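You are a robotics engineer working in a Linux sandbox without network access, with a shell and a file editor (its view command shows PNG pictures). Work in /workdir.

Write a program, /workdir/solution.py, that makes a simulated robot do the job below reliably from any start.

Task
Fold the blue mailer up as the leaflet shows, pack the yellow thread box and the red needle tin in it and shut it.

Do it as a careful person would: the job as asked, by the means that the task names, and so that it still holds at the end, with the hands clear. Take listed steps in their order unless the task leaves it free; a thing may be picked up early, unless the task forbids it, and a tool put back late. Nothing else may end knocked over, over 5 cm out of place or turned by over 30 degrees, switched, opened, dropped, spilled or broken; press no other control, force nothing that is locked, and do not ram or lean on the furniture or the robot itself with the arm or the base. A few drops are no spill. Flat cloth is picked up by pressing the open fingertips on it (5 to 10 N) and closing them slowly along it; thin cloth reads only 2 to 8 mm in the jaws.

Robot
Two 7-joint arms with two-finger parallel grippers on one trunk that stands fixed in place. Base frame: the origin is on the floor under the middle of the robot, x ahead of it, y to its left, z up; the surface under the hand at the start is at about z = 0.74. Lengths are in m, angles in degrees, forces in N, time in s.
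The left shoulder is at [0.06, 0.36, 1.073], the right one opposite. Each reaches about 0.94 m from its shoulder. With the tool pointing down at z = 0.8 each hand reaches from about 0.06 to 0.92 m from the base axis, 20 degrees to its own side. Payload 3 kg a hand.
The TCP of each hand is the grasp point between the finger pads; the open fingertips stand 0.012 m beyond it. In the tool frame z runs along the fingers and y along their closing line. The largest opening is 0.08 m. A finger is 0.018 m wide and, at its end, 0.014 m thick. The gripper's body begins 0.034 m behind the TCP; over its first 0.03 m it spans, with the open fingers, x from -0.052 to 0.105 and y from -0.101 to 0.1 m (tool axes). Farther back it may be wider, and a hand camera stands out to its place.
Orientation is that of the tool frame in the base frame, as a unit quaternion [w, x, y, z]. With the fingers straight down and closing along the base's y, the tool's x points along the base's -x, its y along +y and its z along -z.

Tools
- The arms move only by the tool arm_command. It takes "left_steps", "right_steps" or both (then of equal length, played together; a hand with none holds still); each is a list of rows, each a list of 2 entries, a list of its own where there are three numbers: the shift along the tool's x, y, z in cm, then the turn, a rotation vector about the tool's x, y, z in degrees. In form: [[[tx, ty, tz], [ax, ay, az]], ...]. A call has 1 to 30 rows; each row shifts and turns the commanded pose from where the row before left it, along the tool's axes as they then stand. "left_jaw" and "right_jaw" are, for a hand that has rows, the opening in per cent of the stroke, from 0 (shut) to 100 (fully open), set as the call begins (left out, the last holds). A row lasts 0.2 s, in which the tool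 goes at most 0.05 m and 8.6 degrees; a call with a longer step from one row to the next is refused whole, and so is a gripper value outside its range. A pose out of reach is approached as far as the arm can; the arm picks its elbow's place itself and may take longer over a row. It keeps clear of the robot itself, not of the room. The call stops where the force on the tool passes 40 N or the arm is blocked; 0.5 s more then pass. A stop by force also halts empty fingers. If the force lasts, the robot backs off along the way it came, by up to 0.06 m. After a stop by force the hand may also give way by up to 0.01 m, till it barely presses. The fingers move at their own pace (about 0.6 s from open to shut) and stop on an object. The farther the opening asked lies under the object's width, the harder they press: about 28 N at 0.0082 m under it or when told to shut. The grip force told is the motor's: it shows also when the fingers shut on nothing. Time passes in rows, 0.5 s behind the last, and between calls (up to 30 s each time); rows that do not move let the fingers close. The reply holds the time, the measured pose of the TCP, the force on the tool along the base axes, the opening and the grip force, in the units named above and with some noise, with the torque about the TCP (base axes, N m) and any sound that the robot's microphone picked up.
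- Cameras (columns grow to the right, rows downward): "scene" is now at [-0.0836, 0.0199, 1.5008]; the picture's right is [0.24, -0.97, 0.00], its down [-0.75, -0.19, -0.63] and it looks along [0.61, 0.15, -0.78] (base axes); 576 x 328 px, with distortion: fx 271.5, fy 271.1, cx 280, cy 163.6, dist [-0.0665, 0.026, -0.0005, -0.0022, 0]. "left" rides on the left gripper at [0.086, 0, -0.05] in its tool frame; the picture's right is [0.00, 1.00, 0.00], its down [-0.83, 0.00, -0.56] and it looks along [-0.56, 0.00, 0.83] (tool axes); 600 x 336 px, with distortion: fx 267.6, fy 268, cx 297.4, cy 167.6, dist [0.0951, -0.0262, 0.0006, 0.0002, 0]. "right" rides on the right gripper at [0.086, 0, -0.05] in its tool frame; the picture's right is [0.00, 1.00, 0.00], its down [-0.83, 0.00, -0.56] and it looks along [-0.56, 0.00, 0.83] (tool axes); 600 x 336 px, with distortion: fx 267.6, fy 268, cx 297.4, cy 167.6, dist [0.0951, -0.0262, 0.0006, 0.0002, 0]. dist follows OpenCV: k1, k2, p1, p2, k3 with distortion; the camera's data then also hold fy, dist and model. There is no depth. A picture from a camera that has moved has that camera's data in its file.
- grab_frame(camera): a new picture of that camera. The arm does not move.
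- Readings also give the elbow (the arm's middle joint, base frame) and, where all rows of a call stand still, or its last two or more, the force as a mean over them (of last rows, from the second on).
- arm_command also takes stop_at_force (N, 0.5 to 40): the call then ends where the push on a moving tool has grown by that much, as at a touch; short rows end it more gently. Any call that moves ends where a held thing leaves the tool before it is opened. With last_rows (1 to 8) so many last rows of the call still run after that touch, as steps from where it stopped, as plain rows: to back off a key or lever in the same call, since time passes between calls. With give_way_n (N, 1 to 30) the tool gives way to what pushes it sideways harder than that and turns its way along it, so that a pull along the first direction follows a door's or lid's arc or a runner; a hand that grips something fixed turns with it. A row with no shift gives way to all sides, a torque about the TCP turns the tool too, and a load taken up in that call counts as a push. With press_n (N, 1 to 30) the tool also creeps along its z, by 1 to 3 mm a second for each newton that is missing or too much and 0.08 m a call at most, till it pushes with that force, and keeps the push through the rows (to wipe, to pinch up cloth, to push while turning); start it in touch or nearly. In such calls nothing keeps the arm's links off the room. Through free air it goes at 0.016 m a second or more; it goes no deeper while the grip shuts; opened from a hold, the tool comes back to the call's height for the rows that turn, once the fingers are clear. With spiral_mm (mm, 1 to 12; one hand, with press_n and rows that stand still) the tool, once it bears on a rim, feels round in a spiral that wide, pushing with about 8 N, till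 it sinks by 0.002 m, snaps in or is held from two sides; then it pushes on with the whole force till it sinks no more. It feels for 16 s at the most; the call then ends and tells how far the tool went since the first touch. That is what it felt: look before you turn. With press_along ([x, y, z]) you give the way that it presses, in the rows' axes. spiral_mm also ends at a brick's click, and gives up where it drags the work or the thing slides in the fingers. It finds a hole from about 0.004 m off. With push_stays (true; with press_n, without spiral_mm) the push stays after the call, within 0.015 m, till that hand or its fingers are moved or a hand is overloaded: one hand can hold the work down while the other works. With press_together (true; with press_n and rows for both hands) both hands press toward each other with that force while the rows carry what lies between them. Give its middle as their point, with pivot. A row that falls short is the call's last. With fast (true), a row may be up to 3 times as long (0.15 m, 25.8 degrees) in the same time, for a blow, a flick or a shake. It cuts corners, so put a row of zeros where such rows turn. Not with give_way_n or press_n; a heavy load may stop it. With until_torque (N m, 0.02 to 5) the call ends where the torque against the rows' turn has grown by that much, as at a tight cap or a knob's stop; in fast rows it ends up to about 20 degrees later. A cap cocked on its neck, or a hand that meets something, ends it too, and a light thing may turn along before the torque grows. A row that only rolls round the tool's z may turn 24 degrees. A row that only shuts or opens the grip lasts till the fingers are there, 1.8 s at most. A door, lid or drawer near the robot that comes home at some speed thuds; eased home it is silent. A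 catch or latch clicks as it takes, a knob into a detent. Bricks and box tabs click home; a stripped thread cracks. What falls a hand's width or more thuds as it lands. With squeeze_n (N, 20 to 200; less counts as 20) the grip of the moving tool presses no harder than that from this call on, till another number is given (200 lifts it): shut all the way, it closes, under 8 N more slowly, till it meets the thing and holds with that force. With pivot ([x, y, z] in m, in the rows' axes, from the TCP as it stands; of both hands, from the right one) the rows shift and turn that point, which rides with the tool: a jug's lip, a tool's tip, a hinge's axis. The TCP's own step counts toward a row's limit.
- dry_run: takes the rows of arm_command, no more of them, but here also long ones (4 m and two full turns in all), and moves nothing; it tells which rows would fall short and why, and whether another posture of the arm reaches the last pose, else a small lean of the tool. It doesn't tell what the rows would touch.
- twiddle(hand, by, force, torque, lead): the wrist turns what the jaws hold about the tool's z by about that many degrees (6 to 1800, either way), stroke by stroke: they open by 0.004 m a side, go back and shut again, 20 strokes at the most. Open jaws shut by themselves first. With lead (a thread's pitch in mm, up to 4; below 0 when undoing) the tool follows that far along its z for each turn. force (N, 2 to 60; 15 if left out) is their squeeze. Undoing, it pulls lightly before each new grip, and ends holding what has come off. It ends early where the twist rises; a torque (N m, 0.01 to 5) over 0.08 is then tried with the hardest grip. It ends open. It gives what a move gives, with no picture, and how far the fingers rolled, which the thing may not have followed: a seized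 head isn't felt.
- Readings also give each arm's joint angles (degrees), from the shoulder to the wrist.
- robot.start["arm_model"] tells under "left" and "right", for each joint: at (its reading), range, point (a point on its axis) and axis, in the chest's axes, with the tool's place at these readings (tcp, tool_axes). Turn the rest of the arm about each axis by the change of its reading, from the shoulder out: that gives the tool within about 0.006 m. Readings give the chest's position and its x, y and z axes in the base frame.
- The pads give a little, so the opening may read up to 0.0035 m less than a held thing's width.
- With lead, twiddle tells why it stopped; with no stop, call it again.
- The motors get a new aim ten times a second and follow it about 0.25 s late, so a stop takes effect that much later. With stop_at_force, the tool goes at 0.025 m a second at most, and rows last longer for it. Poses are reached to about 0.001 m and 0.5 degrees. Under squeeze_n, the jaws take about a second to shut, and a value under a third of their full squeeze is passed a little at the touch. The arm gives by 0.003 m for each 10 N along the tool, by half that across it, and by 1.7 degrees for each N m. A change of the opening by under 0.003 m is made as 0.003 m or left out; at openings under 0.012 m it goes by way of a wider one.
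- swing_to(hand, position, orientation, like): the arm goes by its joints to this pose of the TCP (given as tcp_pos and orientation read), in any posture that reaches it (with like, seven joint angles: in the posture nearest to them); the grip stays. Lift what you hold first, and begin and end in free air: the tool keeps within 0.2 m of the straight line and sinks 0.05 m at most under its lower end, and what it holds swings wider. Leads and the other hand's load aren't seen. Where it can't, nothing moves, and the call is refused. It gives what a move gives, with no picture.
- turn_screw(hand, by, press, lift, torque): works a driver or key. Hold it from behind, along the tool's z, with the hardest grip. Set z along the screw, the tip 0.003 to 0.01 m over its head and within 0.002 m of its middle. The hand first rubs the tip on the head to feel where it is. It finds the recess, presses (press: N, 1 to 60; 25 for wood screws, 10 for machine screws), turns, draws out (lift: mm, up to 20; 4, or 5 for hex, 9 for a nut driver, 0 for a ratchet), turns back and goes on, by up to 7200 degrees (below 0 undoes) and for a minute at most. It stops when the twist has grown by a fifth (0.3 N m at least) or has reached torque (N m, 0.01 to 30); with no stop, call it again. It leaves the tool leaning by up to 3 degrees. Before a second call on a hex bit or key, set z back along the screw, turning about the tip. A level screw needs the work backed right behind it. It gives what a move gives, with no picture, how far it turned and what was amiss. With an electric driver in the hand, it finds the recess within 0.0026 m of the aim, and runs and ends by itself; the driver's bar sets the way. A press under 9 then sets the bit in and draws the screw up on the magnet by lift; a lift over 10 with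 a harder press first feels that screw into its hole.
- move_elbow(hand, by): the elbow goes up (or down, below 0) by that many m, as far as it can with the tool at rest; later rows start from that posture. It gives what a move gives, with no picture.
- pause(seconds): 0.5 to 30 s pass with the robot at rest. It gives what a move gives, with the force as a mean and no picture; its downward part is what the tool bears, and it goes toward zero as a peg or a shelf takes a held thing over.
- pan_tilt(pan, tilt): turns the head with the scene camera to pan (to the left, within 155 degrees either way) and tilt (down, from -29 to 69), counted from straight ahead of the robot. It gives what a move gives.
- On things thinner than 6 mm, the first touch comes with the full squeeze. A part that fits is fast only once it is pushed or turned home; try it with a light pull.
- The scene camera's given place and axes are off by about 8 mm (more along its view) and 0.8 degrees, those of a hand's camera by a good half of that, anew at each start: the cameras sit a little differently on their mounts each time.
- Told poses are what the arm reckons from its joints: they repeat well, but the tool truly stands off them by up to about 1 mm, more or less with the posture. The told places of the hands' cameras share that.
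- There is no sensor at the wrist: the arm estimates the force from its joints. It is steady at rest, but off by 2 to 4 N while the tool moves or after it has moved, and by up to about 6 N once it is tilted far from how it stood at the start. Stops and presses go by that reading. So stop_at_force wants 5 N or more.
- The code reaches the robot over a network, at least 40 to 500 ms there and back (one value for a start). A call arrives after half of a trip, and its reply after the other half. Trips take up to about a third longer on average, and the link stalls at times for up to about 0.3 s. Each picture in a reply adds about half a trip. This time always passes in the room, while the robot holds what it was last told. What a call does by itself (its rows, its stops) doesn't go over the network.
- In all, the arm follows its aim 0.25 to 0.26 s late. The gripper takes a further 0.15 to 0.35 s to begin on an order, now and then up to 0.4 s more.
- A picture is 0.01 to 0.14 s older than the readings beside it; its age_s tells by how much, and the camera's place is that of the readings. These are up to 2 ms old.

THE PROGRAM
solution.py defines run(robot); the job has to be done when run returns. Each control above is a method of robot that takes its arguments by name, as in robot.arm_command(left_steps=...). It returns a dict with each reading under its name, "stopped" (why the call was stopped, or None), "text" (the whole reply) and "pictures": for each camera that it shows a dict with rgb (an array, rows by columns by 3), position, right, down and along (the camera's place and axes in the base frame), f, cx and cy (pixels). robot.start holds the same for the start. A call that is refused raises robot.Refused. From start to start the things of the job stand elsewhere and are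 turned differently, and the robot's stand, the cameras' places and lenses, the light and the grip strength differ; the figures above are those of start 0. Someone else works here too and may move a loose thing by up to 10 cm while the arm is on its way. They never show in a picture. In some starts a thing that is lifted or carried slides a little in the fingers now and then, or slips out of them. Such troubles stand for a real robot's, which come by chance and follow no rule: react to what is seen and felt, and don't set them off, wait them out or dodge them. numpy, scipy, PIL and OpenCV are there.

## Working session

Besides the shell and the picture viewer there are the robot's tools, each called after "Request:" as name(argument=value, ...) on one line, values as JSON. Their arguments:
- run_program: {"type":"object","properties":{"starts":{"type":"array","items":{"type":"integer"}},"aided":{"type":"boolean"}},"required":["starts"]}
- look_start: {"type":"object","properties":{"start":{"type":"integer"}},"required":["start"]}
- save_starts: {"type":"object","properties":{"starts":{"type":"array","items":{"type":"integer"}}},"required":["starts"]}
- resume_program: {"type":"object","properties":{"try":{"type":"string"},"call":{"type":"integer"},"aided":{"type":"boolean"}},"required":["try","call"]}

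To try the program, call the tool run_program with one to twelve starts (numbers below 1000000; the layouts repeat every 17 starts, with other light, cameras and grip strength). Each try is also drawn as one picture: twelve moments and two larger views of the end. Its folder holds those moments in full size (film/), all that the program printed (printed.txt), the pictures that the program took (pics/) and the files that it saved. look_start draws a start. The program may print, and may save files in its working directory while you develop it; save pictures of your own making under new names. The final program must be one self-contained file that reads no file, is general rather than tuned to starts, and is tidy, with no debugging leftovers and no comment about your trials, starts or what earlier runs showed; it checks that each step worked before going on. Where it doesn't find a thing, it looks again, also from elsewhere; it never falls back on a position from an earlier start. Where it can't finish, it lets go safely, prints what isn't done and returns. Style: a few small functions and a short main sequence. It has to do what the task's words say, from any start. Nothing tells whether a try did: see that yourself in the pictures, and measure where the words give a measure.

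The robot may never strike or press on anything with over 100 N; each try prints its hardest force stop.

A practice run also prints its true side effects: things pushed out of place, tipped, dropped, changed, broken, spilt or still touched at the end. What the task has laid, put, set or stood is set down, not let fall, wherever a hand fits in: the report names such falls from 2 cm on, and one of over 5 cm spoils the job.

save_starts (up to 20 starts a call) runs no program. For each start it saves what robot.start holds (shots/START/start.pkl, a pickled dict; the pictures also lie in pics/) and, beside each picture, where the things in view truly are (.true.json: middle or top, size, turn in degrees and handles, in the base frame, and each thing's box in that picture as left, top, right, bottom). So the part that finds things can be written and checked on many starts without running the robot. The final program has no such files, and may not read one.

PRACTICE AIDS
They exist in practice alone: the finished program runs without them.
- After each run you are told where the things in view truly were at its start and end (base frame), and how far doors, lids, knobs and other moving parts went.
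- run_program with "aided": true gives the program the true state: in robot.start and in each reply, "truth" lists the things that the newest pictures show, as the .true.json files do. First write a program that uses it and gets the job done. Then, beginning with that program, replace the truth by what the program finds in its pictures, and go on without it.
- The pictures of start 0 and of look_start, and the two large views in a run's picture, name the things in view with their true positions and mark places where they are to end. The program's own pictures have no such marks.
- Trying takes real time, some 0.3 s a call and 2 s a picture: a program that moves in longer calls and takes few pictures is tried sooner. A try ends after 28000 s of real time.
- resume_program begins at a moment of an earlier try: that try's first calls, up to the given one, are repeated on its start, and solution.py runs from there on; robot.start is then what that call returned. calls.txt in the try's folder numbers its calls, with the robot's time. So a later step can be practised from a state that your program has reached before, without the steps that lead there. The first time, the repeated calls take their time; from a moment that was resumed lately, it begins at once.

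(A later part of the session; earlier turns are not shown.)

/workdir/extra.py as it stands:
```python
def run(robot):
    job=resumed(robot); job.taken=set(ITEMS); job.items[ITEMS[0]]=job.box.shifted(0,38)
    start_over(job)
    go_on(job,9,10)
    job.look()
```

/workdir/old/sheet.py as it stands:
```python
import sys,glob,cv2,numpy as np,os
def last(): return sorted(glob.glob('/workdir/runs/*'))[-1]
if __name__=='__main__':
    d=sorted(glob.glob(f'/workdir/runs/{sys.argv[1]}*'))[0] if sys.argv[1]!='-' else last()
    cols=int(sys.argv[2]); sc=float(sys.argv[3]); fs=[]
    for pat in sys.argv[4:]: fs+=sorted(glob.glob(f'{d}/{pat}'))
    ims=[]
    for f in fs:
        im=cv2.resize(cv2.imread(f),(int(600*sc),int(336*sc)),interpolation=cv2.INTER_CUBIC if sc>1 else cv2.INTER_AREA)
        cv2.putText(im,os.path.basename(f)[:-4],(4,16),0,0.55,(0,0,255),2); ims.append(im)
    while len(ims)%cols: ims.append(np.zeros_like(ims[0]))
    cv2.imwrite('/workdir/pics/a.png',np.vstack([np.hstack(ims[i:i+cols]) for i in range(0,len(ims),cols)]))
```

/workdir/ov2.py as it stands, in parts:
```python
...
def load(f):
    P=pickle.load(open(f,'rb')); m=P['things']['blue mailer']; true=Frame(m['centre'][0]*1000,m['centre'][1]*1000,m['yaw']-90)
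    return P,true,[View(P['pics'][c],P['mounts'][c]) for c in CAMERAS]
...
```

```bash
cd /workdir && sed -n 420,830p job.py
```

```text
        job.approach("right", lambda box: on_side(box, side, -8, 90), 150, 66)
        job.lower("right", on_side(job.box, side, -7.5, 42))
        pinch_wall(job, side)
    if abs(job.box.yaw - 180) > 20:
        job.box = Frame(job.box.x, job.box.y, job.box.yaw - 360 * (job.box.yaw > 90))
        job.carry(lambda box: on_side(box, side), job.beside_leaflet(240, -400, job.box.yaw), job.beside_leaflet(280, -400, -180))
        job.box = Frame(job.box.x, job.box.y, 180)
    click_home(job, side)
    arms.go("left", [job.beside_leaflet(270, 140).pose((0, 0, 260), tool(120))])
    arms.grip("right", 0)
    job.carry(lambda box: over_rim(box, side), working_place(job, packing=side > 0))
    arms.grip("right", 50)
    arms.go("right", [arms.at_height("right", 110)])
    job.watch("right", 258, 220, 260)
    job.look()


# ---------------------------------------------------------------- packing

def on_item(job, place, z):
    """The left hand across an item. Toward the workbench beside the table it shifts and leans away from that."""
    shift, lean, _ = -place.axes[1] * np.clip((place.y - job.leaflet.y - 80) / 5, 0, 11)
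    return place.pose((shift, 0, z), turn((-1, 0, 0), lean) @ tool(0, 4))


def in_box(job, place, z):
    """The left hand across an item in the box, rolled so that its body clears the nearer side wall."""
    return place.pose((0, 0, z), turn((1, 0, 0), 9 * np.sign(job.box.local(place.origin)[1])) @ tool(0, 4))


def beside_box(job, v, z):
    return job.box.pose((20, v, z), tool(0, 4))


def hover(job, item):
    """Brings the left hand over an item and looks again, till the item has stayed where it was."""
    for _ in range(4):
        last = job.items[item]
        job.arms.travel("left", on_item(job, last, 104), 110, gap=80)
        place = spot_items(job, last, 200).get(item) or seek(job, item)
        if np.linalg.norm(place.origin - last.origin) < 15:
            return place
    raise Trouble(f"the {item.name} doesn't stay put")


def make_room(job, item):
    """If the other item leaves a finger no room, drags one of the two away by its top; tells whether it did."""
    arms, place, other = job.arms, job.items[item], ITEMS[1 - ITEMS.index(item)]
    outline = border(both_halves([(-other.length / 2, other.width / 2), (other.length / 2, other.width / 2)]))
    points = place.local(job.items[other].world(np.c_[outline, 0 * outline[:, 0]]))
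    side = np.sign(points[:, 1].mean())
    room = min((side * v for u, v, _ in points if abs(u) < 25), default=np.inf) - item.width / 2
    if room > 29:
        return False
    push = side * min(42 - room, 42) * place.axes[:, 1]
    choices = [(item, -push)] + [(other, push)] * int(room > -6)
    dragged, by = min(choices, key=lambda choice: np.linalg.norm(job.items[choice[0]].origin + choice[1] - job.tray.origin))
    place = hover(job, dragged)
    arms.fly("left", [on_item(job, place, 104)] * 3, gap=0)
    expect(arms.feel("left", on_item(job, place, 12), step=4), f"the {dragged.name} is not under the hand")
    arms.press("left", [arms.aim["left"]] * 4 + [arms.shifted("left", by)], 7, step=4)
    arms.lift_off("left", (0, 0, 40))
    job.items[dragged] = Frame(*(place.origin + by)[:2], place.yaw)
    return True


def take_hold(job, item, pose, deep):
    """Lowers the open left hand round an item and, if the fingertips get below a height, closes it gently."""
    arms = job.arms
    arms.feel("left", pose, force=10, step=4)
    arms.sync("left")
    if arms.height("left") < deep:
        arms.go("left", [arms.shifted("left", (0, 0, 1))] * 8, gap=0, squeeze_n=20)
    return arms.holds(item)


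def pick_up(job, item):
    """The left hand takes an item across its width, as deep as it gets."""
    for _ in range(5):
        seek(job, item)
        place = hover(job, item)
        if not make_room(job, item):
            job.arms.fly("left", [on_item(job, place, 104)], gap=item.width + 18)
            if take_hold(job, item, on_item(job, place, 6), item.height - 2):
                return
    raise Trouble(f"the hand does not get hold of the {item.name}")


def put_back(job):
    """Returns an item that the left hand still carries to where it lay beside the box."""
    arms = job.arms
    for item, place in job.items.items():
        if arms.holds(item) and job.box.local(place.origin)[1] < -SIDE:
            if job.box.local(arms.aim["left"][0])[1] > -200:
                arms.travel("left", beside_box(job, -230, 100), 100)
            arms.travel("left", on_item(job, place, 45), 45)
            arms.feel("left", on_item(job, place, 6), step=4)


def hold_offset(job, item, hang):
    """How far the held item sticks out toward the camera beyond where it should; it hangs so far below the fingertips."""
    hand = Frame(*job.arms.measured("left")[0][:2], job.box.yaw)
    bottom, reaches = job.arms.height("left") - hang, np.arange(15.0, 90)
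    view, = job.views("left")
    mask = item_mask(view, item).astype(np.float32)
    covered = np.array([view.sample(mask, hand.world([(u, v, bottom) for v in range(-15, 16, 3)])).mean() for u in reaches])
    return max(reaches[covered > 0.5], default=0) - item.length / 2


def lies_inside(job, item):
    """Looks into the box with the left hand, which comes from beside the box or out of it and ends beside it."""
    job.arms.go("left", [job.box.pose((10, item.v / 2, 150), tool(0, 4))], gap=80, squeeze_n=200)
    seen = spot_items(job, job.box, 75, least=0.6)
    job.arms.go("left", [beside_box(job, -280, 150)])
    return item in seen


def set_down(job, item, u):
    """Lowers an item that is held in the box, toward the back wall so that the tuck has room in front of it."""
    arms, middle, back = job.arms, job.box.shifted(u, item.v), job.box.shifted(u - 8, item.v)
    arms.go("left", [in_box(job, middle, 48)], step=20, holding=True)
    arms.feel("left", in_box(job, middle, 30), step=5)
    arms.go("left", [in_box(job, back, arms.height("left") + 1)], step=3, holding=True)
    arms.feel("left", in_box(job, back, 9), step=3)
    expect(arms.height("left") < 40, f"the {item.name} does not go into the box")
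    arms.go("left", [arms.aim["left"]] * 5, gap=item.width + 9)
    arms.go("left", [in_box(job, back, 45), in_box(job, middle, 90)])


def carry_over(job, item):
    """Takes an item into the box, keeping it low but for a short hop over the wall."""
    arms = job.arms
    pick_up(job, item)
    job.taken.add(item)
    hang = arms.height("left") - 4
    arms.go("left", [arms.at_height("left", 32 + hang), beside_box(job, -230, 32 + hang)], holding=True)
    expect(job.look() < 25, "the box has moved")
    u = -hold_offset(job, item, hang)
    expect(arms.holds(item) and abs(u) < 22, f"the {item.name} does not sit well in the fingers")
    way = [beside_box(job, -170, z + hang) for z in (32, 86)]
    way += [job.box.pose((u, v, z), tool(0, 4)) for v, z in ((-45, 86 + hang), (-30, 80 + hang), (-30, 66), (-30, 48))]
    arms.go("left", way, holding=True)
    set_down(job, item, u)


def put_right(job, item):
    """Lays an item that has fallen into the box in its place, if the fingers get round it."""
    arms, place = job.arms, job.items[item]
    place = Frame(place.x, place.y, job.box.yaw + np.clip((place.yaw - job.box.yaw + 90) % 180 - 90, -20, 20))
    arms.go("left", [in_box(job, place, 150), in_box(job, place, 90)], gap=item.width + 16)
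    if take_hold(job, item, in_box(job, place, 9), 16):
        arms.go("left", [in_box(job, place, 40)], holding=True)
        set_down(job, item, 0)
    else:
        arms.go("left", [in_box(job, place, 90)])


def pack(job, item):
    """Lays an item in the box."""
    if job.box.distance(working_place(job)) > 25:
        move_box(job, working_place(job))
        job.watch("right", 258, 220, 260)
        job.look()
    if item in job.taken:
        job.arms.travel("left", beside_box(job, -280, 150), 150)
    if item in job.taken and lies_inside(job, item):
        put_right(job, item)
    else:
        carry_over(job, item)
    expect(lies_inside(job, item), f"the {item.name} is not in the box")


# ---------------------------------------------------------------- closing

def on_rim(box, side, z=36.0, w=0.0):
    return on_side(box, side, w, z, *((4, 25) if side < 0 else (14, 38)))


def hold_rim(job, hand, side):
    job.approach(hand, lambda box: on_rim(box, side, 85), 130, 40)
    job.lower(hand, on_rim(job.box, side))
    expect(6 < job.arms.grip(hand, 0) < 13, f"the {hand} hand missed the side wall")


def leave_rim(job, hand, side, out):
    job.arms.grip(hand, 40)
    job.arms.sync(hand)
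    job.arms.go(hand, [job.arms.at_height(hand, 90), on_rim(job.box, side, 140, out)])


def fold_wing(job, side):
    """One hand holds the other side wall. A finger pushes the wing round, then the jaws press it onto the lid."""
    arms, (hand, holder), lean = job.arms, HANDS[::-side], 60
    hold_rim(job, holder, -side)

    def reach(u, v):
        return job.box.pose((u, side * v, 135), tool(side * 90, lean))

    def at(a, out=0.0):
        r = np.interp(a, (60, 135), (40, 36))
        finger = -WALL + r * sin(a) - CARD / 2 * cos(a) + np.interp(a, (75, 105), (-THICK / 2, THICK / 2))
        return reach(finger - (56 + THICK) / 2, 87 + r * cos(a) + CARD / 2 * sin(a) + HALF * cos(lean) + out)

    arms.travel(hand, at(-20, 50), 140, gap=56)
    arms.go(hand, [at(-20)], step=30)
    arms.go(hand, [at(a) for a in sweep(-20, 135, 8)], step=9)
    arms.go(hand, [reach(-56, 65)] * 20, gap=14)
    arms.go(hand, [at(135)] * 3 + [at(100), at(95, 90)], gap=56, step=20)
    job.folds["wing", side] = 89
    job.look(("wing", side))
    expect(job.fold(("wing", side)) > 45, "a wing of the lid stays out")
    job.folds["wing", side] = 89
    if holder == "left":
        leave_rim(job, holder, -side, 130)


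def move_box(job, goal):
    """The right hand slides the box by its side wall to a place."""
    job.arms.go("left", [job.beside_leaflet(300, 60).pose((0, 0, 260), tool(180))])
    if job.arms.gap("right") > 19:
        hold_rim(job, "right", 1)
    job.carry(lambda box: on_rim(box, 1), goal)
    leave_rim(job, "right", 1, 30)


def turn_to_close(job):
    """Turns the box so that the right hand has its front and the left hand its back."""
    move_box(job, Frame(min(job.leaflet.x + 280, 700), min(-110, job.leaflet.y - 250), 270))


def along(length, angle, off=0.0):
    """(u, z) along a panel that leans forward by this angle, off outside its middle plane."""
    return np.array([length * sin(angle) - off * cos(angle), length * cos(angle) + off * sin(angle)])


def on_lid(length, lid, off=0.0):
    return (-WALL, RIM) + along(length, lid, off)


def on_tuck(length, lid, tuck, off=0.0):
    return on_lid(LID, lid) + along(length, lid + tuck, off)


def from_front(box, place, lean):
    """The right hand in the box's middle plane, closing along u."""
    return box.pose((place[0], 0, place[1]), tool(270, lean, 0))


def look_at_lid(job):
    """Reads the tuck and the lid from high up over a front corner of the box."""
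    job.arms.go("right", [job.arms.at_height("right", max(280, job.arms.height("right")))], gap=80)
    job.watch("right", 228, 150, 345)
    job.look("tuck", "lid")
    return job.fold("lid"), job.fold("tuck")


def crease_tuck(job):
    """Grips the tuck and bends it against the lid, which leans back so that the table bears the load."""
    arms, first = job.arms, look_at_lid(job)
    expect(first[0] < 25, "the lid does not stand open")
    if first[1] > 48:
        return

    def at(lid, tuck, out=18.0, box=None):
        return from_front(box or job.box, on_tuck(out, lid, tuck), lid + tuck)

    job.approach("right", lambda box: at(*first, 80, box), 280, 80)
    job.lower("right", at(*first))
    expect(1.2 < arms.grip("right", 0) < 5.5, "the right hand missed the tuck")
    arms.go("right", [at(-min(0.6 * tuck, 24), tuck) for tuck in sweep(first[1], 114, 4)], step=8)
    job.robot.pause(seconds=8)
    arms.go("right", [at(lid, 90 - lid) for lid in sweep(-24, 20, 4)], step=10)
    arms.grip("right", 50)
    job.folds.update(lid=5, tuck=61)
    arms.go("right", [at(20, 70, 75), (at(20, 70, 75)[0] + (0, 0, 90), at(20, 30)[1])], step=25)
    expect(look_at_lid(job)[1] > 48, "the tuck did not take its crease")


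def back_up(job):
    """The left hand's open fingers stand against the back wall and square the box up."""
    def at(box, u, z=53):
        return box.pose((u - CARD / 2 - HALF * cos(43), 0, z), tool(180, 43))

    job.approach("left", lambda box: at(box, -120, 120), 150, 80)
    job.arms.left_elbow_out(53)
    job.arms.go("left", [at(job.box, -100), at(job.box, -70)], step=15)
    job.arms.go("left", [at(job.box, -57.5)], step=3)
    job.box = job.box.shifted(1.5)


def ridge(lid):
    """Where two fingertips hold the lid and the bent tuck between them."""
    return np.array([on_lid(LID - 38, lid, CARD / 2), on_tuck(38, lid, 119, CARD / 2)])


RIDGE_GAP = np.linalg.norm(np.subtract(*ridge(0)))


def on_top(box, lid, lean):
    """The right hand with its rear fingertip on the lid."""
    return from_front(box, ridge(lid)[0] + along(RIDGE_GAP / 2, lean + 90), lean)


def tuck_in(job):
    """One finger bends the tuck under while the other brings the lid down over the front wall."""
    arms, first = job.arms, min(job.fold("lid"), 55) if job.fold("lid") > 25 else 0
    back_up(job)

    def pushing(lid, tuck):
        lean = np.interp(tuck, (45, 80), (22, 0))
        return from_front(job.box, on_tuck(40, max(lid, first), tuck, CARD / 2) + along(35, lean - 90), lean)

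    astride = [from_front(job.box, ridge(lid).mean(0), lid - 30.5) for lid in sweep(max(30, first), 68, 4)]
    arms.travel("right", pushing(6, 42), 250, gap=70)
    arms.go("right", [pushing(*folds) for folds in ((10, 62), (15, 78), (21, 92), (27, 106))], step=5)
    arms.go("right", astride[:1] * 2, step=5, gap=RIDGE_GAP)
    arms.go("right", astride, step=7)
    arms.go("right", [on_top(job.box, 71, 29), on_top(job.box, 74, 21)], step=4)
    arms.go("left", [arms.shifted("left", job.box.axes @ (-60, 0, 60))])
    arms.go("right", [on_top(job.box, 78, 10), on_top(job.box, 85, 3)], step=4)


def shut_lid(job):
    """Gets the tuck in behind the front wall and presses the lid home."""
    arms = job.arms
    if job.fold("lid") < 72:
        tuck_in(job)
    else:
        job.approach("right", lambda box: on_top(box, 60, 3), 200, RIDGE_GAP)
    if arms.feel("right", on_top(job.box, 96, 3), force=15):
        arms.feel("right", on_top(job.box, 96, 3), force=22)
    job.robot.pause(seconds=15)
    job.folds.update(lid=91, tuck=88)
    arms.go("right", [arms.at_height("right", 150)], step=15)
    arms.go("left", [job.left_away()])
    job.watch("right", 315, 150, 220)
    job.robot.pause(seconds=5)
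    job.look("lid")
    expect(job.fold("lid") > 86, "the lid does not stay shut")


# ---------------------------------------------------------------- the sequence

def let_go(job):
    """Sets down what the left hand carries, opens both hands and takes them up out of the way."""
    arms = job.arms
    for hand in HANDS:
        try:
            arms.sync(hand)
            if hand == "left":
                put_back(job)
            arms.grip(hand, min(80, max(40, arms.gap(hand) + 10)), loose=True, squeeze_n=200)
            arms.lift_off(hand, -60 * arms.aim[hand][1][:, 2], step=15)
            arms.go(hand, [arms.at_height(hand, max(260, arms.height(hand)))], step=30, loose=True)
        except Trouble as trouble:
            print(f"The {hand} hand could not get clear: {trouble}.")
        arms.sync(hand)


def start_over(job):
    """After a mishap: hands clear, then a fresh look at the mailer."""
    let_go(job)
    if job.leaflet:
        job.arms.elbow_up("left")
        job.arms.travel("left", job.left_away(), 300)
        job.watch("right", 262, 220, 280)
        job.arms.elbow_up("right")
        job.look(*(["lid"] if job.fold(("inner", -1)) else ["back", "front"]), reach=200, turns=(0, -60, 60))


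def attempt(job, step, *arguments):
    """Does a step, starting it over when it goes wrong; tells whether it got done."""
    for tries in range(4):
        try:
            if tries:
                start_over(job)
            step(job, *arguments)
            return True
        except (Trouble, job.robot.Refused) as trouble:
            print(f"{step.__name__}: {trouble}.")
    return False


STEPS = [
    ("finding the mailer", survey),
    ("finding the things to pack", find_items),
    ("raising the front and back walls", raise_walls),
    ("setting the front wall upright", overfold_front),
    ("rolling in the first side wall", roll_wall, -1),
    ("locking the first side wall", lock_wall, -1),
    ("rolling in the second side wall", roll_wall, 1),
    ("locking the second side wall", lock_wall, 1),
    *((f"packing the {item.name}", pack, item) for item in ITEMS),
    ("folding in the first wing", fold_wing, 1),
    ("folding in the second wing", fold_wing, -1),
    ("turning the box", turn_to_close),
    ("creasing the tuck", crease_tuck),
    ("shutting the lid", shut_lid),
]


def run(robot):
    job = Job(robot)
    for number, (_, step, *arguments) in enumerate(STEPS):
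        if not attempt(job, step, *arguments):
            let_go(job)
            print("Not done:", ", ".join(name for name, *_ in STEPS[number:]))
            return
    print("The mailer is folded, packed and shut.")
```

```bash
cd /workdir && cat eyes.py && cat devlog.py && cat res2.py && ls runs/088 | head -30
```

```text
# ---------------------------------------------------------------- seeing

class View:
    """One picture, freed of distortion. mount is the shift and turn by which its camera sits off."""

    def __init__(self, picture, mount):
        self.lens = np.array([[picture["f"], 0, picture["cx"]], [0, picture["fy"], picture["cy"]], [0, 0, 1]])
        self.rgb, whole = (cv2.undistort(image.astype(np.float32), self.lens, np.array(picture["dist"], float))
                           for image in (picture["rgb"], np.ones(picture["rgb"].shape[:2])))
        self.inside = cv2.erode(whole, np.ones((9, 9)), borderValue=0) > 0.99
        self.place, self.mount = 1000 * np.array(picture["position"]), mount
        self.axes = np.column_stack([picture[key] for key in ("right", "down", "along")])
        red, _, blue = cv2.split(self.rgb)
        self.off_card = edge_distance(blue / 2 - red, blue - 1.9 * red > -15)

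    def pixels(self, points):
        local = ((points - self.place) @ self.axes - self.mount[:3]) @ turn(self.mount[3:], 1)
        return local[..., :2] / np.maximum(local[..., 2:], 10) * np.diag(self.lens)[:2] + self.lens[:2, 2]

    def sample(self, image, points):
        """The image's values where these points of the room appear."""
        return map_coordinates(image, np.moveaxis(self.pixels(points)[..., ::-1], -1, 0), order=1, mode="nearest")

    def on_level(self, pixels, height):
        """The places at a height over the table that these pixels show."""
        rays = np.c_[pixels, np.ones(len(pixels))] @ np.linalg.inv(self.lens).T @ (self.axes @ turn(self.mount[3:], 1)).T
        eye = self.place + self.axes @ self.mount[:3]
        return eye + rays * (TABLE + height - eye[2]) / np.minimum(rays[:, 2:], -0.05)

    def log_colours(self):
        return cv2.split(np.log(cv2.GaussianBlur(self.rgb, (3, 3), 0) + 12))


def edge_distance(tone, rough):
    """Signed distance in pixels from a region's edge, taken where the tone is halfway between its two sides."""
    rough, ring = cv2.medianBlur(rough.astype(np.uint8), 3), np.ones((3, 3))
    inner, outer = (cv2.GaussianBlur(tone * core, (0, 0), 3) / (cv2.GaussianBlur(core, (0, 0), 3) + 1e-6)
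                    for core in (cv2.erode(mask, ring).astype(np.float32) for mask in (rough, 1 - rough)))
    share = np.clip((tone - outer) / np.maximum(inner - outer, 10), cv2.erode(rough, ring), cv2.dilate(rough, ring, iterations=2))
    fine = (cv2.resize(share, None, fx=3, fy=3) > 0.5).astype(np.uint8)
    outside, within = (np.clip(cv2.distanceTransform(mask, cv2.DIST_L2, 5) - 0.5, 0, 900) for mask in (1 - fine, fine))
    return cv2.resize(outside - within, tone.shape[::-1], interpolation=cv2.INTER_AREA) / 3


def silhouette(view, box, folds):
    """The points of each panel's border that the camera should see against something other than card."""
    placed, faces, world, facing = placed_panels(folds), {}, {}, {}
    mask = np.zeros(view.inside.shape, np.uint8)
    for name, points in BORDERS.items():
        axes, offset = placed[name]
        over = (box.local(view.place) - offset) @ axes[:, 2] - CARD / 2
        faces[name] = np.c_[points, np.full(len(points), CARD * (over > 0))]
        world[name] = box.world(faces[name] @ axes.T + offset)
        facing[name] = abs(over) > 0.25 * np.linalg.norm(view.place - world[name].mean(0))
        cv2.fillPoly(mask, [np.round(16 * view.pixels(world[name])).astype(np.int32)], 1, shift=4)
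    depth = cv2.distanceTransform(cv2.morphologyEx(mask, cv2.MORPH_CLOSE, np.ones((5, 5))), cv2.DIST_L2, 3)
    rim = (view.inside & (depth < 2)).astype(np.float32)
    return {name: faces[name][facing[name] & (view.sample(rim, world[name]) > 0.7)] for name in faces}


def misses(views, box, folds, outlines=None):
    """By how many pixels each point of the mailer's outline misses the card's edge in the pictures."""
    outlines = outlines or [silhouette(view, box, folds) for view in views]
    return np.concatenate([view.sample(view.off_card, box.world(in_place(points, folds)))
                           for view, points in zip(views, outlines)])


def agreement(views, box, folds):
    return np.sum(np.clip(1.5 - abs(misses(views, box, folds)) / 3, -0.4, 1))


def share_on_edge(views, box, folds):
    hits = abs(misses(views, box, folds)) < 1.5
    return hits.sum() / max(len(hits), 300)


def fit_mailer(views, box, folds, free=(), mounts=()):
    """Shifts the mailer, bends its free creases and, if asked, corrects camera mounts till its outline matches."""
    first = np.r_[box.x, box.y, box.yaw, [folds.get(name, 0) for name in free], np.zeros(6 * len(mounts))]
    spread = np.r_[10, 10, 4, np.full(len(free), 4.0), np.tile([1, 1, 4, 0.3, 0.3, 0.3], len(mounts))]

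    def unpack(values):
        for mount, correction in zip(mounts, values[3 + len(free):].reshape(-1, 6)):
            mount[:] = correction
        return Frame(*values[:3]), {**folds, **dict(zip(free, values[3:]))}

    def residuals(values, outlines, scale):
        """Misses count less and less beyond the scale, so that hidden edges don't pull."""
        miss = misses(views, *unpack(values), outlines)
        return np.r_[np.sign(miss) * np.sqrt(np.log1p((miss / scale) ** 2)), (values - first) / spread]

    values = first
    for scale in (10, 4, 1.5, 0.8) if mounts else (4, 1.5, 0.8):
        outlines = [silhouette(view, *unpack(values)) for view in views]
        values = least_squares(residuals, values, args=(outlines, scale), x_scale=spread, ftol=1e-3, max_nfev=25).x
    return unpack(values)


def read_folds(views, box, folds, creases):
    """Tries each angle that a crease can rest at; another one has to look clearly better than the expected one."""
    for name in creases:
        trials = [folds] + [{**folds, name: angle} for angle in range(-6, 75 if name == "tuck" else 100, 6)]
        folds = max(trials, key=lambda trial: agreement(views, box, trial) + 15 * (trial is trials[0]))
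    return folds


def best_place(clues, guess, reach, swing, step):
    """The best place on a grid round a guess, and its score. A clue is (view, image, points that it rates)."""
    shifts = np.mgrid[-reach:reach + 1:step, -reach:reach + 1:step, 0:1].reshape(3, -1).T
    found = []
    for yaw in guess.yaw + np.linspace(-swing, swing, 2 * int(np.ceil(swing / step)) + 1):
        frame = Frame(guess.x, guess.y, yaw)
        score = sum(view.sample(image, frame.world(points) + shifts[:, None]).mean(1) for view, image, points in clues)
        found.append((score.max(), *(frame.origin + shifts[score.argmax()])[:2], yaw))
    return Frame(*max(found)[1:]), max(found)[0]


def search_mailer(views, box, folds, reach, swing):
    """The place round a guess where the mailer's outline and its inside best match the pictures."""
    middles = in_place({name: np.c_[(points[::16] + points.mean(0)) / 2, np.ones(len(points[::16]))]
                        for name, points in BORDERS.items()}, folds)
    clues = []
    for view in views:
        outline = in_place(silhouette(view, box, folds), folds)
        if len(outline) > 120:
            clues += [(view, -np.minimum(abs(view.off_card), 10), outline[::4]), (view, -np.clip(view.off_card, 0, 10), middles)]
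    return best_place(clues, box, reach, swing, 8)[0] if clues else box


def find_leaflet(view, box):
    """Where the leaflet's stand shows grey against the yellowish table round the blank, or None."""
    _, green, blue = view.log_colours()
    table = np.median(view.sample(green - blue, box.world([(u, v, 0) for u in range(-300, 151, 30) for v in (-260, 260)])))
    tone, near = np.interp(green - blue - table, (-0.5, -0.38, -0.17, -0.03), (1, 0, 0, 1)), Frame(box.x - 200, box.y + 300)

    def edge(out):
        half = [(-96 - out, 210 + out, 0), (96, 210 + out, 0), (-51 + 0.5 * out, 210 + out, 265 + 0.9 * out)]
        return border(half + [(u, -v, z) for u, v, z in half[::-1]], 20)

    for margin, grid in ((14, (320, 0, 14)), (6, (21, 6, 3))):
        near, contrast = best_place([(view, tone, edge(margin)), (view, -tone, edge(-margin))], near, *grid)
    return near if contrast > 0.28 else None


def item_mask(view, item):
    """The pixels that have the item's colour."""
    red, green, blue = view.log_colours()
    hue = item.hue * (2 * green - red - blue)
    mask = ((hue - np.median(hue[view.inside]) > 0.38) & (red > blue) & view.inside).astype(np.uint8)
    return cv2.morphologyEx(cv2.morphologyEx(mask, cv2.MORPH_CLOSE, np.ones((5, 5))), cv2.MORPH_OPEN, np.ones((3, 3)))


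def find_item(view, item, near, reach, least):
    """Where the item lies flat with at least this share of its length and width in view, or None."""
    half = np.array([item.length, item.width]) / 2
    patches, _ = cv2.findContours(item_mask(view, item), cv2.RETR_EXTERNAL, cv2.CHAIN_APPROX_NONE)
    for patch in sorted(patches, key=cv2.contourArea, reverse=True):
        (x, y), sides, yaw = cv2.minAreaRect(view.on_level(patch[:, 0], CARD + item.height)[:, :2].astype(np.float32))
        place, shares = Frame(x, y, (yaw + 90 * (sides[0] < sides[1]) + 30) % 180 - 30), np.sort(sides)[::-1] / half / 2
        if np.hypot(x - near.x, y - near.y) < reach and least < shares.min() and shares.max() < 1.5:
            # The side faces widen the patch toward the camera, so its far edges are the ones to go by.
            return place.shifted(*np.clip(place.local(view.place)[:2] / half, -1, 1) * half * (1 - shares))
    return None


# ---- dev logging
import pickle, time, traceback
np.set_printoptions(precision=1,suppress=True,linewidth=220)
LOG=open('log.txt','w'); JLOG=open('joints.txt','w')
def log(*a): print(*a,file=LOG,flush=True)
SHORT={'front wall':'F','back wall':'B','lid':'Lid','tuck flap':'Tuck','left front ear':'fe-','right front ear':'fe+','left back ear':'be-','right back ear':'be+','left outer wall':'O-','left wall top':'T-','left inner wall':'I-','right outer wall':'O+','right wall top':'T+','right inner wall':'I+','left lid wing':'W-','right lid wing':'W+'}
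class Spy:
    def __init__(s,robot):
        s.r=robot; s.start=robot.start; s.Refused=robot.Refused; s.n=0; s.job=None; s.things={}; s.pics={}; s.cpu=time.process_time()
        if 'left_tcp_pos' not in s.start: s.start=robot.pause(seconds=0.5); s.n+=1
    def __getattr__(s,name):
        def call(**k):
            r=getattr(s.r,name)(**k); s.n+=1
            if name=='grab_frame':
                s.things.update({t['name']:t for t in r.get('truth',[])}); s.pics[k['camera']]=r['pictures'][k['camera']]
            elif name in ('arm_command','swing_to','move_elbow'):
                o=f'{s.n:3d} {r["time_s"]:4.0f}s'+('' if name=='arm_command' else ' '+name); fr=s.job.box or Frame(0,0)
                for h in HANDS:
                    if h+'_steps' in k or k.get('hand')==h or np.linalg.norm(r[h+'_wrist_force'])>6:
                        w,x,y,z=r[h+'_orientation']; A=Rotation.from_quat([x,y,z,w]).as_matrix()
                        tip=fr.local(1000*np.array(r[h+'_tcp_pos'])+12*A[:,2]); f=np.array(r[h+'_wrist_force'])@fr.axes
                        o+=f" {h[0].upper()} {tip[0]:.1f},{tip[1]:.1f},{tip[2]:.1f} f{f[0]:.0f},{f[1]:.0f},{f[2]:.0f} g{r[h+'_finger_gap']*1000:.1f}"
                        if name!='arm_command': o+=f" j3 {r[h+'_joint angles'][2]:.0f}"
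                    JLOG.write(f"{s.n} {h} "+' '.join(map(str,r[h+'_joint angles']))+'\n'); JLOG.flush()
                ex=[l[:150] for l in r['text'].split('\n') if l.split(':')[0] not in r and 'joints allow' not in l and l.strip() and not l.startswith('truth')]
                log(o,*ex,r.get('heard') or '',('STOP '+r['stopped'].replace('the force on the tool ','').replace('(the readings are from after the stop)','').split('; the commanded')[0][11:]) if r['stopped'] else '')
            return r
        return call
def truth_line(spy,box):
    T=spy.things; m=T.get('blue mailer'); o=''
    if m and box: o=f"true {box.local(np.array(m['centre'])*1000)} dyaw {(m['yaw']-90-box.yaw+180)%360-180:.1f} "
    ang={SHORT[k[12:]]:t['now'] for k,t in T.items() if 'now' in t and k[12:] in SHORT}
    return o+' '.join(f'{k}={ang[k]:.0f}' for k in SHORT.values() if k in ang and abs(ang[k])>1.5)
def nice(name): return name if isinstance(name,str) else name[0]+'%+d'%name[1]
_look=Job.look; _share=share_on_edge; SH=[0]
def share_on_edge(*a): SH[0]=_share(*a); return SH[0]
def look(job,*creases,**k):
    spy=job.robot; spy.things={}; before=(job.box.x,job.box.y,job.box.yaw),dict(job.folds); t=time.process_time(); moved=None
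    try:
        moved=_look(job,*creases,**k); return moved
    finally:
        pickle.dump(dict(pics=spy.pics,things=spy.things,before=before,creases=creases,k=k,mounts=job.mounts),open(f'v{spy.n:03d}_look.pkl','wb'))
        log(f'{spy.n:3d} LOOK ({job.box.x:.0f},{job.box.y:.0f},{job.box.yaw:.0f}) moved {moved and round(moved,1)} share {SH[0]:.2f} cpu {time.process_time()-t:.1f}',*(f'{nice(c)}={job.fold(c):.0f}' for c in creases),'|',truth_line(spy,job.box))
Job.look=look
_find_item=find_item; SPY=[None]
def find_item(view,item,near,*a,**k):
    p=_find_item(view,item,near,*a,**k); spy=SPY[0]; t=spy.things.get('yellow thread box' if item.hue>0 else 'red needle tin')
    pickle.dump(dict(pics={'left':spy.pics['left']},things=spy.things,mounts=spy.job.mounts),open(f'v{spy.n:03d}_item.pkl','wb'))
    log(f'{spy.n:3d} ITEM',item.name,p and f'({p.x:.0f},{p.y:.0f},{p.yaw:.0f})',t and p and f"true {p.local(1000*np.array(t['centre']))} dyaw {(t['yaw']-p.yaw+45)%90-45:.0f}")
    return p
def traced(fn):
    def g(job,*a,**k):
        log('==',fn.__name__,*(getattr(x,'name',x) for x in a if not isinstance(x,Frame)))
        try: r=fn(job,*a,**k)
        except (Trouble,job.robot.Refused) as e: log('TROUBLE',str(e)[:160]); raise
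        except Exception: log(traceback.format_exc()); raise
        if r is not None and not isinstance(r,Frame): log('  ->',r)
        if fn.__name__=='survey':
            L=job.robot.things.get('mailer leaflet'); log(f'box ({job.box.x:.0f},{job.box.y:.0f},{job.box.yaw:.0f})',truth_line(job.robot,job.box),f'leaflet ({job.leaflet.x:.0f},{job.leaflet.y:.0f})',L and L['centre'],f'share {SH[0]:.2f}')
        return r
    g.__name__=fn.__name__; return g
for _n in 'bring_near take_front_wall hold_front fold_ear raise_flap curl_flap prop_lid pinch_wall click_home pick_up make_room set_down put_right put_back hold_offset hold_rim seek move_box back_up start_over let_go'.split():
    globals()[_n]=traced(globals()[_n])
STEPS=[(n,traced(s),*a) for n,s,*a in STEPS]
_init=Job.__init__
def init(job,robot): _init(job,robot); robot.job=job
Job.__init__=init
_run=run
def run(robot):
    SPY[0]=Spy(robot); _run(SPY[0])
"""res2.py MOUNTPKL 'box' 'leaflet' 'item0' 'item1' extra.py: resume program for a plain run at the packing stage."""
import sys,pickle
P=pickle.load(open(sys.argv[1],'rb'))
s=''.join(open(n).read() for n in ('core.py','eyes.py','job.py','devlog.py'))
s+=f'''
def resumed(robot):
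    spy=Spy(robot); SPY[0]=spy; job=Job(spy)
    for k,v in { {k:v.tolist() for k,v in P['mounts'].items()} }.items(): job.mounts[k][:]=v
    job.box=Frame({sys.argv[2]}); job.leaflet=Frame({sys.argv[3]})
    job.folds={{(name, side): 90 for name in ("front ear", "back ear", "outer", "top", "inner") for side in (1,-1)}}; job.folds.update(front=89,back=89)
    job.items=dict(zip(ITEMS,(Frame({sys.argv[4]}),Frame({sys.argv[5]})))); job.tray=Frame(*np.mean([p.origin[:2] for p in job.items.values()],axis=0))
    return job
def go_on(job,first,last=99):
    for name,step,*a in STEPS[first:last]:
        if not attempt(job,step,*a): let_go(job); print('Not done',name); return
    print('done')
'''+open(sys.argv[6]).read()
open('solution.py','w').write(s)ls: cannot access 'runs/088': No such file or directory
```

```bash
cd /workdir && ls runs | tail -40; ls runs/088* | head -60
```

```text
082_start204
082_start205
082_start206
082_start207
082_start208
082_start209
082_start210
082_start211
083_start202
083_start209
083_start211
084_start202
084_start209
084_start210
084_start211
085_start202
086_start212
086_start213
086_start214
086_start215
086_start216
086_start217
086_start218
086_start219
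086_start220
086_start221
086_start222
086_start223
088_start224
088_start225
088_start226
088_start227
088_start228
088_start229
088_start230
088_start231
088_start232
088_start233
088_start234
088_start235
runs/088_start224:
calls.txt
film
film.png
pics
printed.txt
solution.py

runs/088_start225:
calls.txt
film
film.png
pics
printed.txt
solution.py

runs/088_start226:
calls.txt
film
film.png
pics
printed.txt
solution.py

runs/088_start227:
calls.txt
film
film.png
pics
printed.txt
solution.py

runs/088_start228:
calls.txt
film
film.png
pics
printed.txt
solution.py

runs/088_start229:
calls.txt
film
film.png
pics
printed.txt
solution.py

runs/088_start230:
calls.txt
film
film.png
pics
printed.txt
solution.py

runs/088_start231:
calls.txt
film
film.png
```

```bash
cd /workdir && cat runs/088_start227/printed.txt; wc -l runs/088_start227/calls.txt; ls runs/088_start227/pics | wc -l; ls runs/088_start227/pics | tr '\n' ' '; cat sheet.py; sed -n 255,330p runs/088_start227/calls.txt | cut -c1-200
```

```text
pack: stopped in row 6 (left hand): the force on the tool passed its limit at 40 N (the readings are from after the stop); the commanded pose is now the measured one.
pack: the hand does not get hold of the needle tin.
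pack: the hand does not get hold of the needle tin.
pack: the hand does not get hold of the needle tin.
pack: the hand does not get hold of the needle tin.
Not done: packing the needle tin, folding in the first wing, folding in the second wing, turning the box, creasing the tuck, shutting the lid
423 runs/088_start227/calls.txt
250
000_left.json 000_left.png 000_right.json 000_right.png 000_scene.json 000_scene.png 001_scene.json 001_scene.png 005_scene.json 005_scene.png 006_left.json 006_left.png 007_right.json 007_right.png 011_scene.json 011_scene.png 012_left.json 012_left.png 013_right.json 013_right.png 016_left.json 016_left.png 018_left.json 018_left.png 021_left.json 021_left.png 023_scene.json 023_scene.png 024_left.json 024_left.png 025_right.json 025_right.png 034_scene.json 034_scene.png 035_left.json 035_left.png 036_right.json 036_right.png 038_scene.json 038_scene.png 039_left.json 039_left.png 040_right.json 040_right.png 045_scene.json 045_scene.png 046_left.json 046_left.png 047_right.json 047_right.png 069_scene.json 069_scene.png 070_left.json 070_left.png 071_right.json 071_right.png 090_scene.json 090_scene.png 091_left.json 091_left.png 092_right.json 092_right.png 094_scene.json 094_scene.png 095_left.json 095_left.png 096_right.json 096_right.png 100_scene.json 100_scene.png 101_left.json 101_left.png 102_right.json 102_right.png 112_scene.json 112_scene.png 113_left.json 113_left.png 114_right.json 114_right.png 116_scene.json 116_scene.png 117_left.json 117_left.png 118_right.json 118_right.png 121_scene.json 121_scene.png 122_left.json 122_left.png 123_right.json 123_right.png 145_scene.json 145_scene.png 146_left.json 146_left.png 147_right.json 147_right.png 182_scene.json 182_scene.png 183_left.json 183_left.png 184_right.json 184_right.png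 186_scene.json 186_scene.png 187_left.json 187_left.png 188_right.json 188_right.png 193_scene.json 193_scene.png 194_left.json 194_left.png 195_right.json 195_right.png 214_scene.json 214_scene.png 215_left.json 215_left.png 216_right.json 216_right.png 244_scene.json 244_scene.png 245_left.json 245_left.png 246_right.json 246_right.png 248_left.json 248_left.png 250_left.json 250_left.png 267_scene.json 267_scene.png 268_left.json 268_left.png 269_right.json 269_right.png 271_left.json 271_left.png 273_left.json 273_left.png 278_scene.json 278_scene.png 279_left.json 279_left.png 280_right.json 280_right.png 281_left.json 281_left.png 290_left.json 290_left.png 293_left.json 293_left.png 295_left.json 295_left.png 300_left.json 300_left.png 302_left.json 302_left.png 306_left.json 306_left.png 309_left.json 309_left.png 313_left.json 313_left.png 315_left.json 315_left.png 319_left.json 319_left.png 322_left.json 322_left.png 335_scene.json 335_scene.png 336_left.json 336_left.png 337_right.json 337_right.png 339_left.json 339_left.png 341_left.json 341_left.png 345_left.json 345_left.png 347_left.json 347_left.png 352_left.json 352_left.png 354_left.json 354_left.png 358_left.json 358_left.png 360_left.json 360_left.png 364_left.json 364_left.png 366_left.json 366_left.png 380_scene.json 380_scene.png 381_left.json 381_left.png 382_right.json 382_right.png 384_left.json 384_left.png 386_left.json 386_left.png 390_left.json 390_left.png 392_left.json 392_left.png 396_left.json 396_left.png 399_left.json 399_left.png 403_left.json 403_left.png 405_left.json 405_left.png 409_left.json 409_left.png 411_left.json 411_left.png 425_scene.json 425_scene.png 426_left.json 426_left.png 427_right.json 427_right.png 429_left.json 429_left.png 431_left.json 431_left.png 435_left.json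 435_left.png 437_left.json 437_left.png 441_left.json 441_left.png 443_left.json 443_left.png 448_left.json 448_left.png 450_left.json 450_left.png 454_left.json 454_left.png 456_left.json 456_left.png import sys
from PIL import Image, ImageDraw
names=sys.argv[1:]; W=Image.new('RGB',(1200,336*((len(names)+1)//2)))
for i,n in enumerate(names):
    d,f=n.split(':'); im=Image.open(f'runs/{d}/pics/{f}.png').convert('RGB'); ImageDraw.Draw(im).text((4,4),n,fill='white'); W.paste(im,(600*(i%2),336*(i//2)))
W.save('a.png')
255 532.3 s arm_command
256 533.9 s arm_command
257 534.1 s grab_frame
258 537.1 s arm_command
259 541.5 s arm_command
260 541.7 s grab_frame
261 545.5 s arm_command
262 545.7 s grab_frame
263 547.2 s arm_command
264 552.8 s arm_command
265 557.1 s arm_command
266 557.3 s grab_frame
267 560.9 s arm_command
268 561.1 s grab_frame
269 562.6 s arm_command
270 568.0 s arm_command
271 572.3 s arm_command
272 572.5 s grab_frame
273 576.1 s arm_command
274 576.4 s grab_frame
275 577.9 s arm_command
276 583.5 s arm_command
277 587.8 s arm_command
278 587.9 s grab_frame
279 591.6 s arm_command
280 591.7 s grab_frame
281 593.3 s arm_command
282 598.7 s arm_command
283 603.0 s arm_command
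284 603.2 s grab_frame
285 606.8 s arm_command
286 607.0 s grab_frame
287 608.6 s arm_command
288 614.2 s arm_command
289 616.5 s arm_command
290 618.2 s arm_command
291 620.3 s arm_command
292 622.6 s arm_command
293 624.1 s arm_command
294 625.0 s arm_command
295 626.0 s move_elbow
296 630.3 s arm_command
297 631.4 s arm_command
298 632.4 s move_elbow
299 632.6 s grab_frame
300 632.9 s grab_frame
301 633.2 s grab_frame
302 637.6 s arm_command
303 637.8 s grab_frame
304 641.5 s arm_command
305 641.7 s grab_frame
306 643.2 s arm_command
307 648.8 s arm_command
308 653.0 s arm_command
309 653.3 s grab_frame
310 656.9 s arm_command
311 657.0 s grab_frame
312 658.6 s arm_command
313 664.2 s arm_command
314 668.5 s arm_command
315 668.7 s grab_frame
316 672.3 s arm_command
317 672.5 s grab_frame
318 674.0 s arm_command
319 679.6 s arm_command
320 683.9 s arm_command
321 684.1 s grab_frame
322 687.7 s arm_command
323 687.9 s grab_frame
324 689.5 s arm_command
325 695.0 s arm_command
326 699.3 s arm_command
327 699.5 s grab_frame
328 703.3 s arm_command
329 703.5 s grab_frame
330 705.0 s arm_command
```

```bash
cd /workdir && python sheet.py 088_start227:248_left 088_start227:250_left 088_start227:267_scene 088_start227:271_left 088_start227:273_left 088_start227:278_scene 088_start227:293_left 088_start227:295_left; sed -n 195,255p runs/088_start227/calls.txt | tr '\n' ';'
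```

```text
195 417.5 s arm_command;196 421.2 s arm_command;197 422.9 s arm_command;198 425.2 s arm_command;199 426.5 s arm_command;200 429.0 s arm_command;201 431.7 s arm_command;202 433.4 s arm_command;203 437.5 s arm_command;204 438.9 s arm_command;205 440.2 s arm_command;206 441.5 s arm_command;207 443.8 s arm_command;208 445.5 s arm_command;209 448.0 s arm_command;210 449.3 s arm_command;211 452.2 s arm_command;212 452.4 s grab_frame;213 452.7 s grab_frame;214 453.0 s grab_frame;215 455.9 s arm_command;216 456.1 s grab_frame;217 460.1 s arm_command;218 460.4 s grab_frame;219 461.9 s arm_command;220 467.6 s arm_command;221 469.4 s arm_command;222 470.7 s arm_command;223 473.4 s arm_command;224 475.4 s arm_command;225 477.7 s arm_command;226 480.6 s arm_command;227 482.9 s arm_command;228 484.7 s arm_command;229 485.6 s arm_command;230 486.6 s move_elbow;231 491.1 s arm_command;232 492.1 s arm_command;233 493.1 s move_elbow;234 493.2 s grab_frame;235 493.6 s grab_frame;236 493.9 s grab_frame;237 498.5 s arm_command;238 498.7 s grab_frame;239 502.6 s arm_command;240 502.7 s grab_frame;241 504.2 s arm_command;242 510.1 s arm_command;243 512.5 s arm_command;244 518.2 s arm_command;245 518.3 s grab_frame;246 518.6 s grab_frame;247 519.0 s grab_frame;248 519.6 s grab_frame;249 522.4 s arm_command;250 524.1 s arm_command;251 525.6 s arm_command;252 526.9 s arm_command;253 529.0 s arm_command;254 530.9 s arm_command;255 532.3 s arm_command;
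```

View /workdir/a.png

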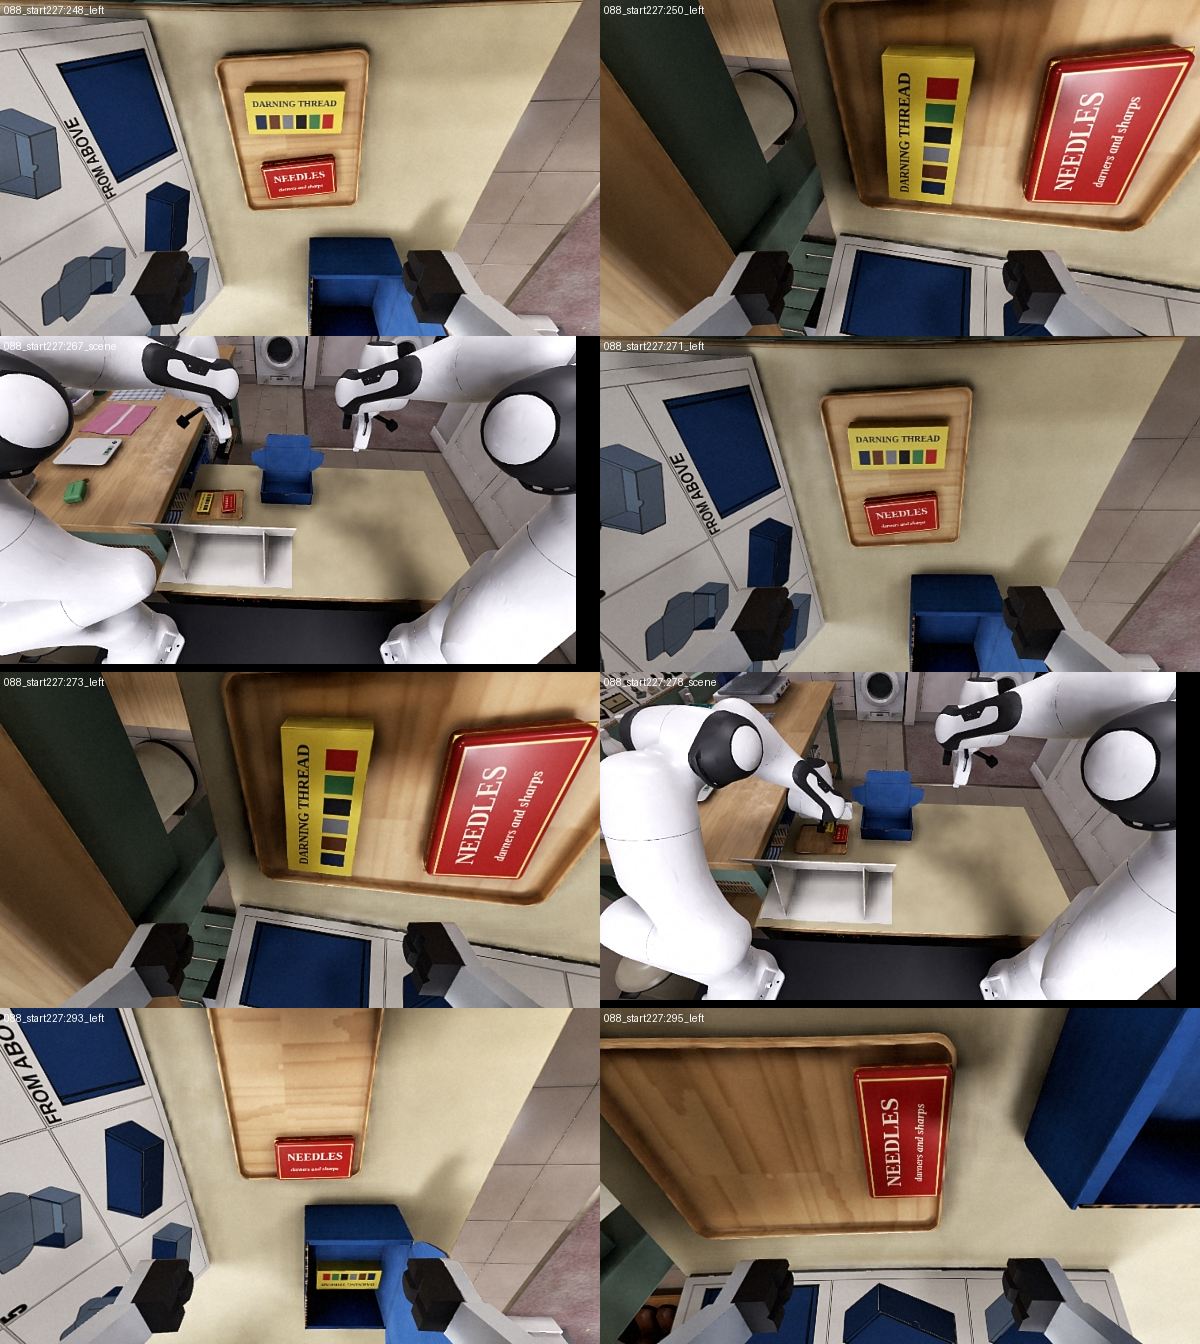

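```bash
cd /workdir && python - <<'E'
import json,numpy as np
from PIL import Image
d='runs/088_start227/pics/'
for n in ('250_left','273_left','279_left','281_left','295_left'):
    j=json.load(open(d+n+'.json')); print(n,{k:j[k] for k in ('position','right','down','along')})
W=Image.new('RGB',(1200,336+600))
W.paste(Image.open(d+'279_left.png'),(0,0)); W.paste(Image.open(d+'280_right.png'),(600,0))
W.paste(Image.open(d+'278_scene.png').crop((160,90,360,190)).resize((1200,600),Image.LANCZOS),(0,336))
W.save('a.png')
E
```

```text
250_left {'position': [0.6394, 0.304, 0.8996], 'right': [-0.0087, -0.9831, -0.1828], 'down': [-0.787, -0.106, 0.6079], 'along': [-0.6169, 0.1492, -0.7728]}
273_left {'position': [0.6394, 0.305, 0.8995], 'right': [-0.0008, -0.9823, -0.1874], 'down': [-0.7859, -0.1152, 0.6074], 'along': [-0.6183, 0.1477, -0.772]}
279_left {'position': [0.5208, 0.2313, 0.838], 'right': [0.0054, 1.0, 0.005], 'down': [0.7879, -0.0073, 0.6157], 'along': [0.6157, 0.0006, -0.788]}
281_left {'position': [0.5208, 0.2313, 0.838], 'right': [0.0057, 1.0, 0.005], 'down': [0.788, -0.0076, 0.6157], 'along': [0.6157, 0.0005, -0.788]}
295_left {'position': [0.6678, 0.1841, 0.9], 'right': [-0.0085, -1.0, 0.0009], 'down': [-0.7873, 0.0073, 0.6165], 'along': [-0.6165, 0.0045, -0.7873]}
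```

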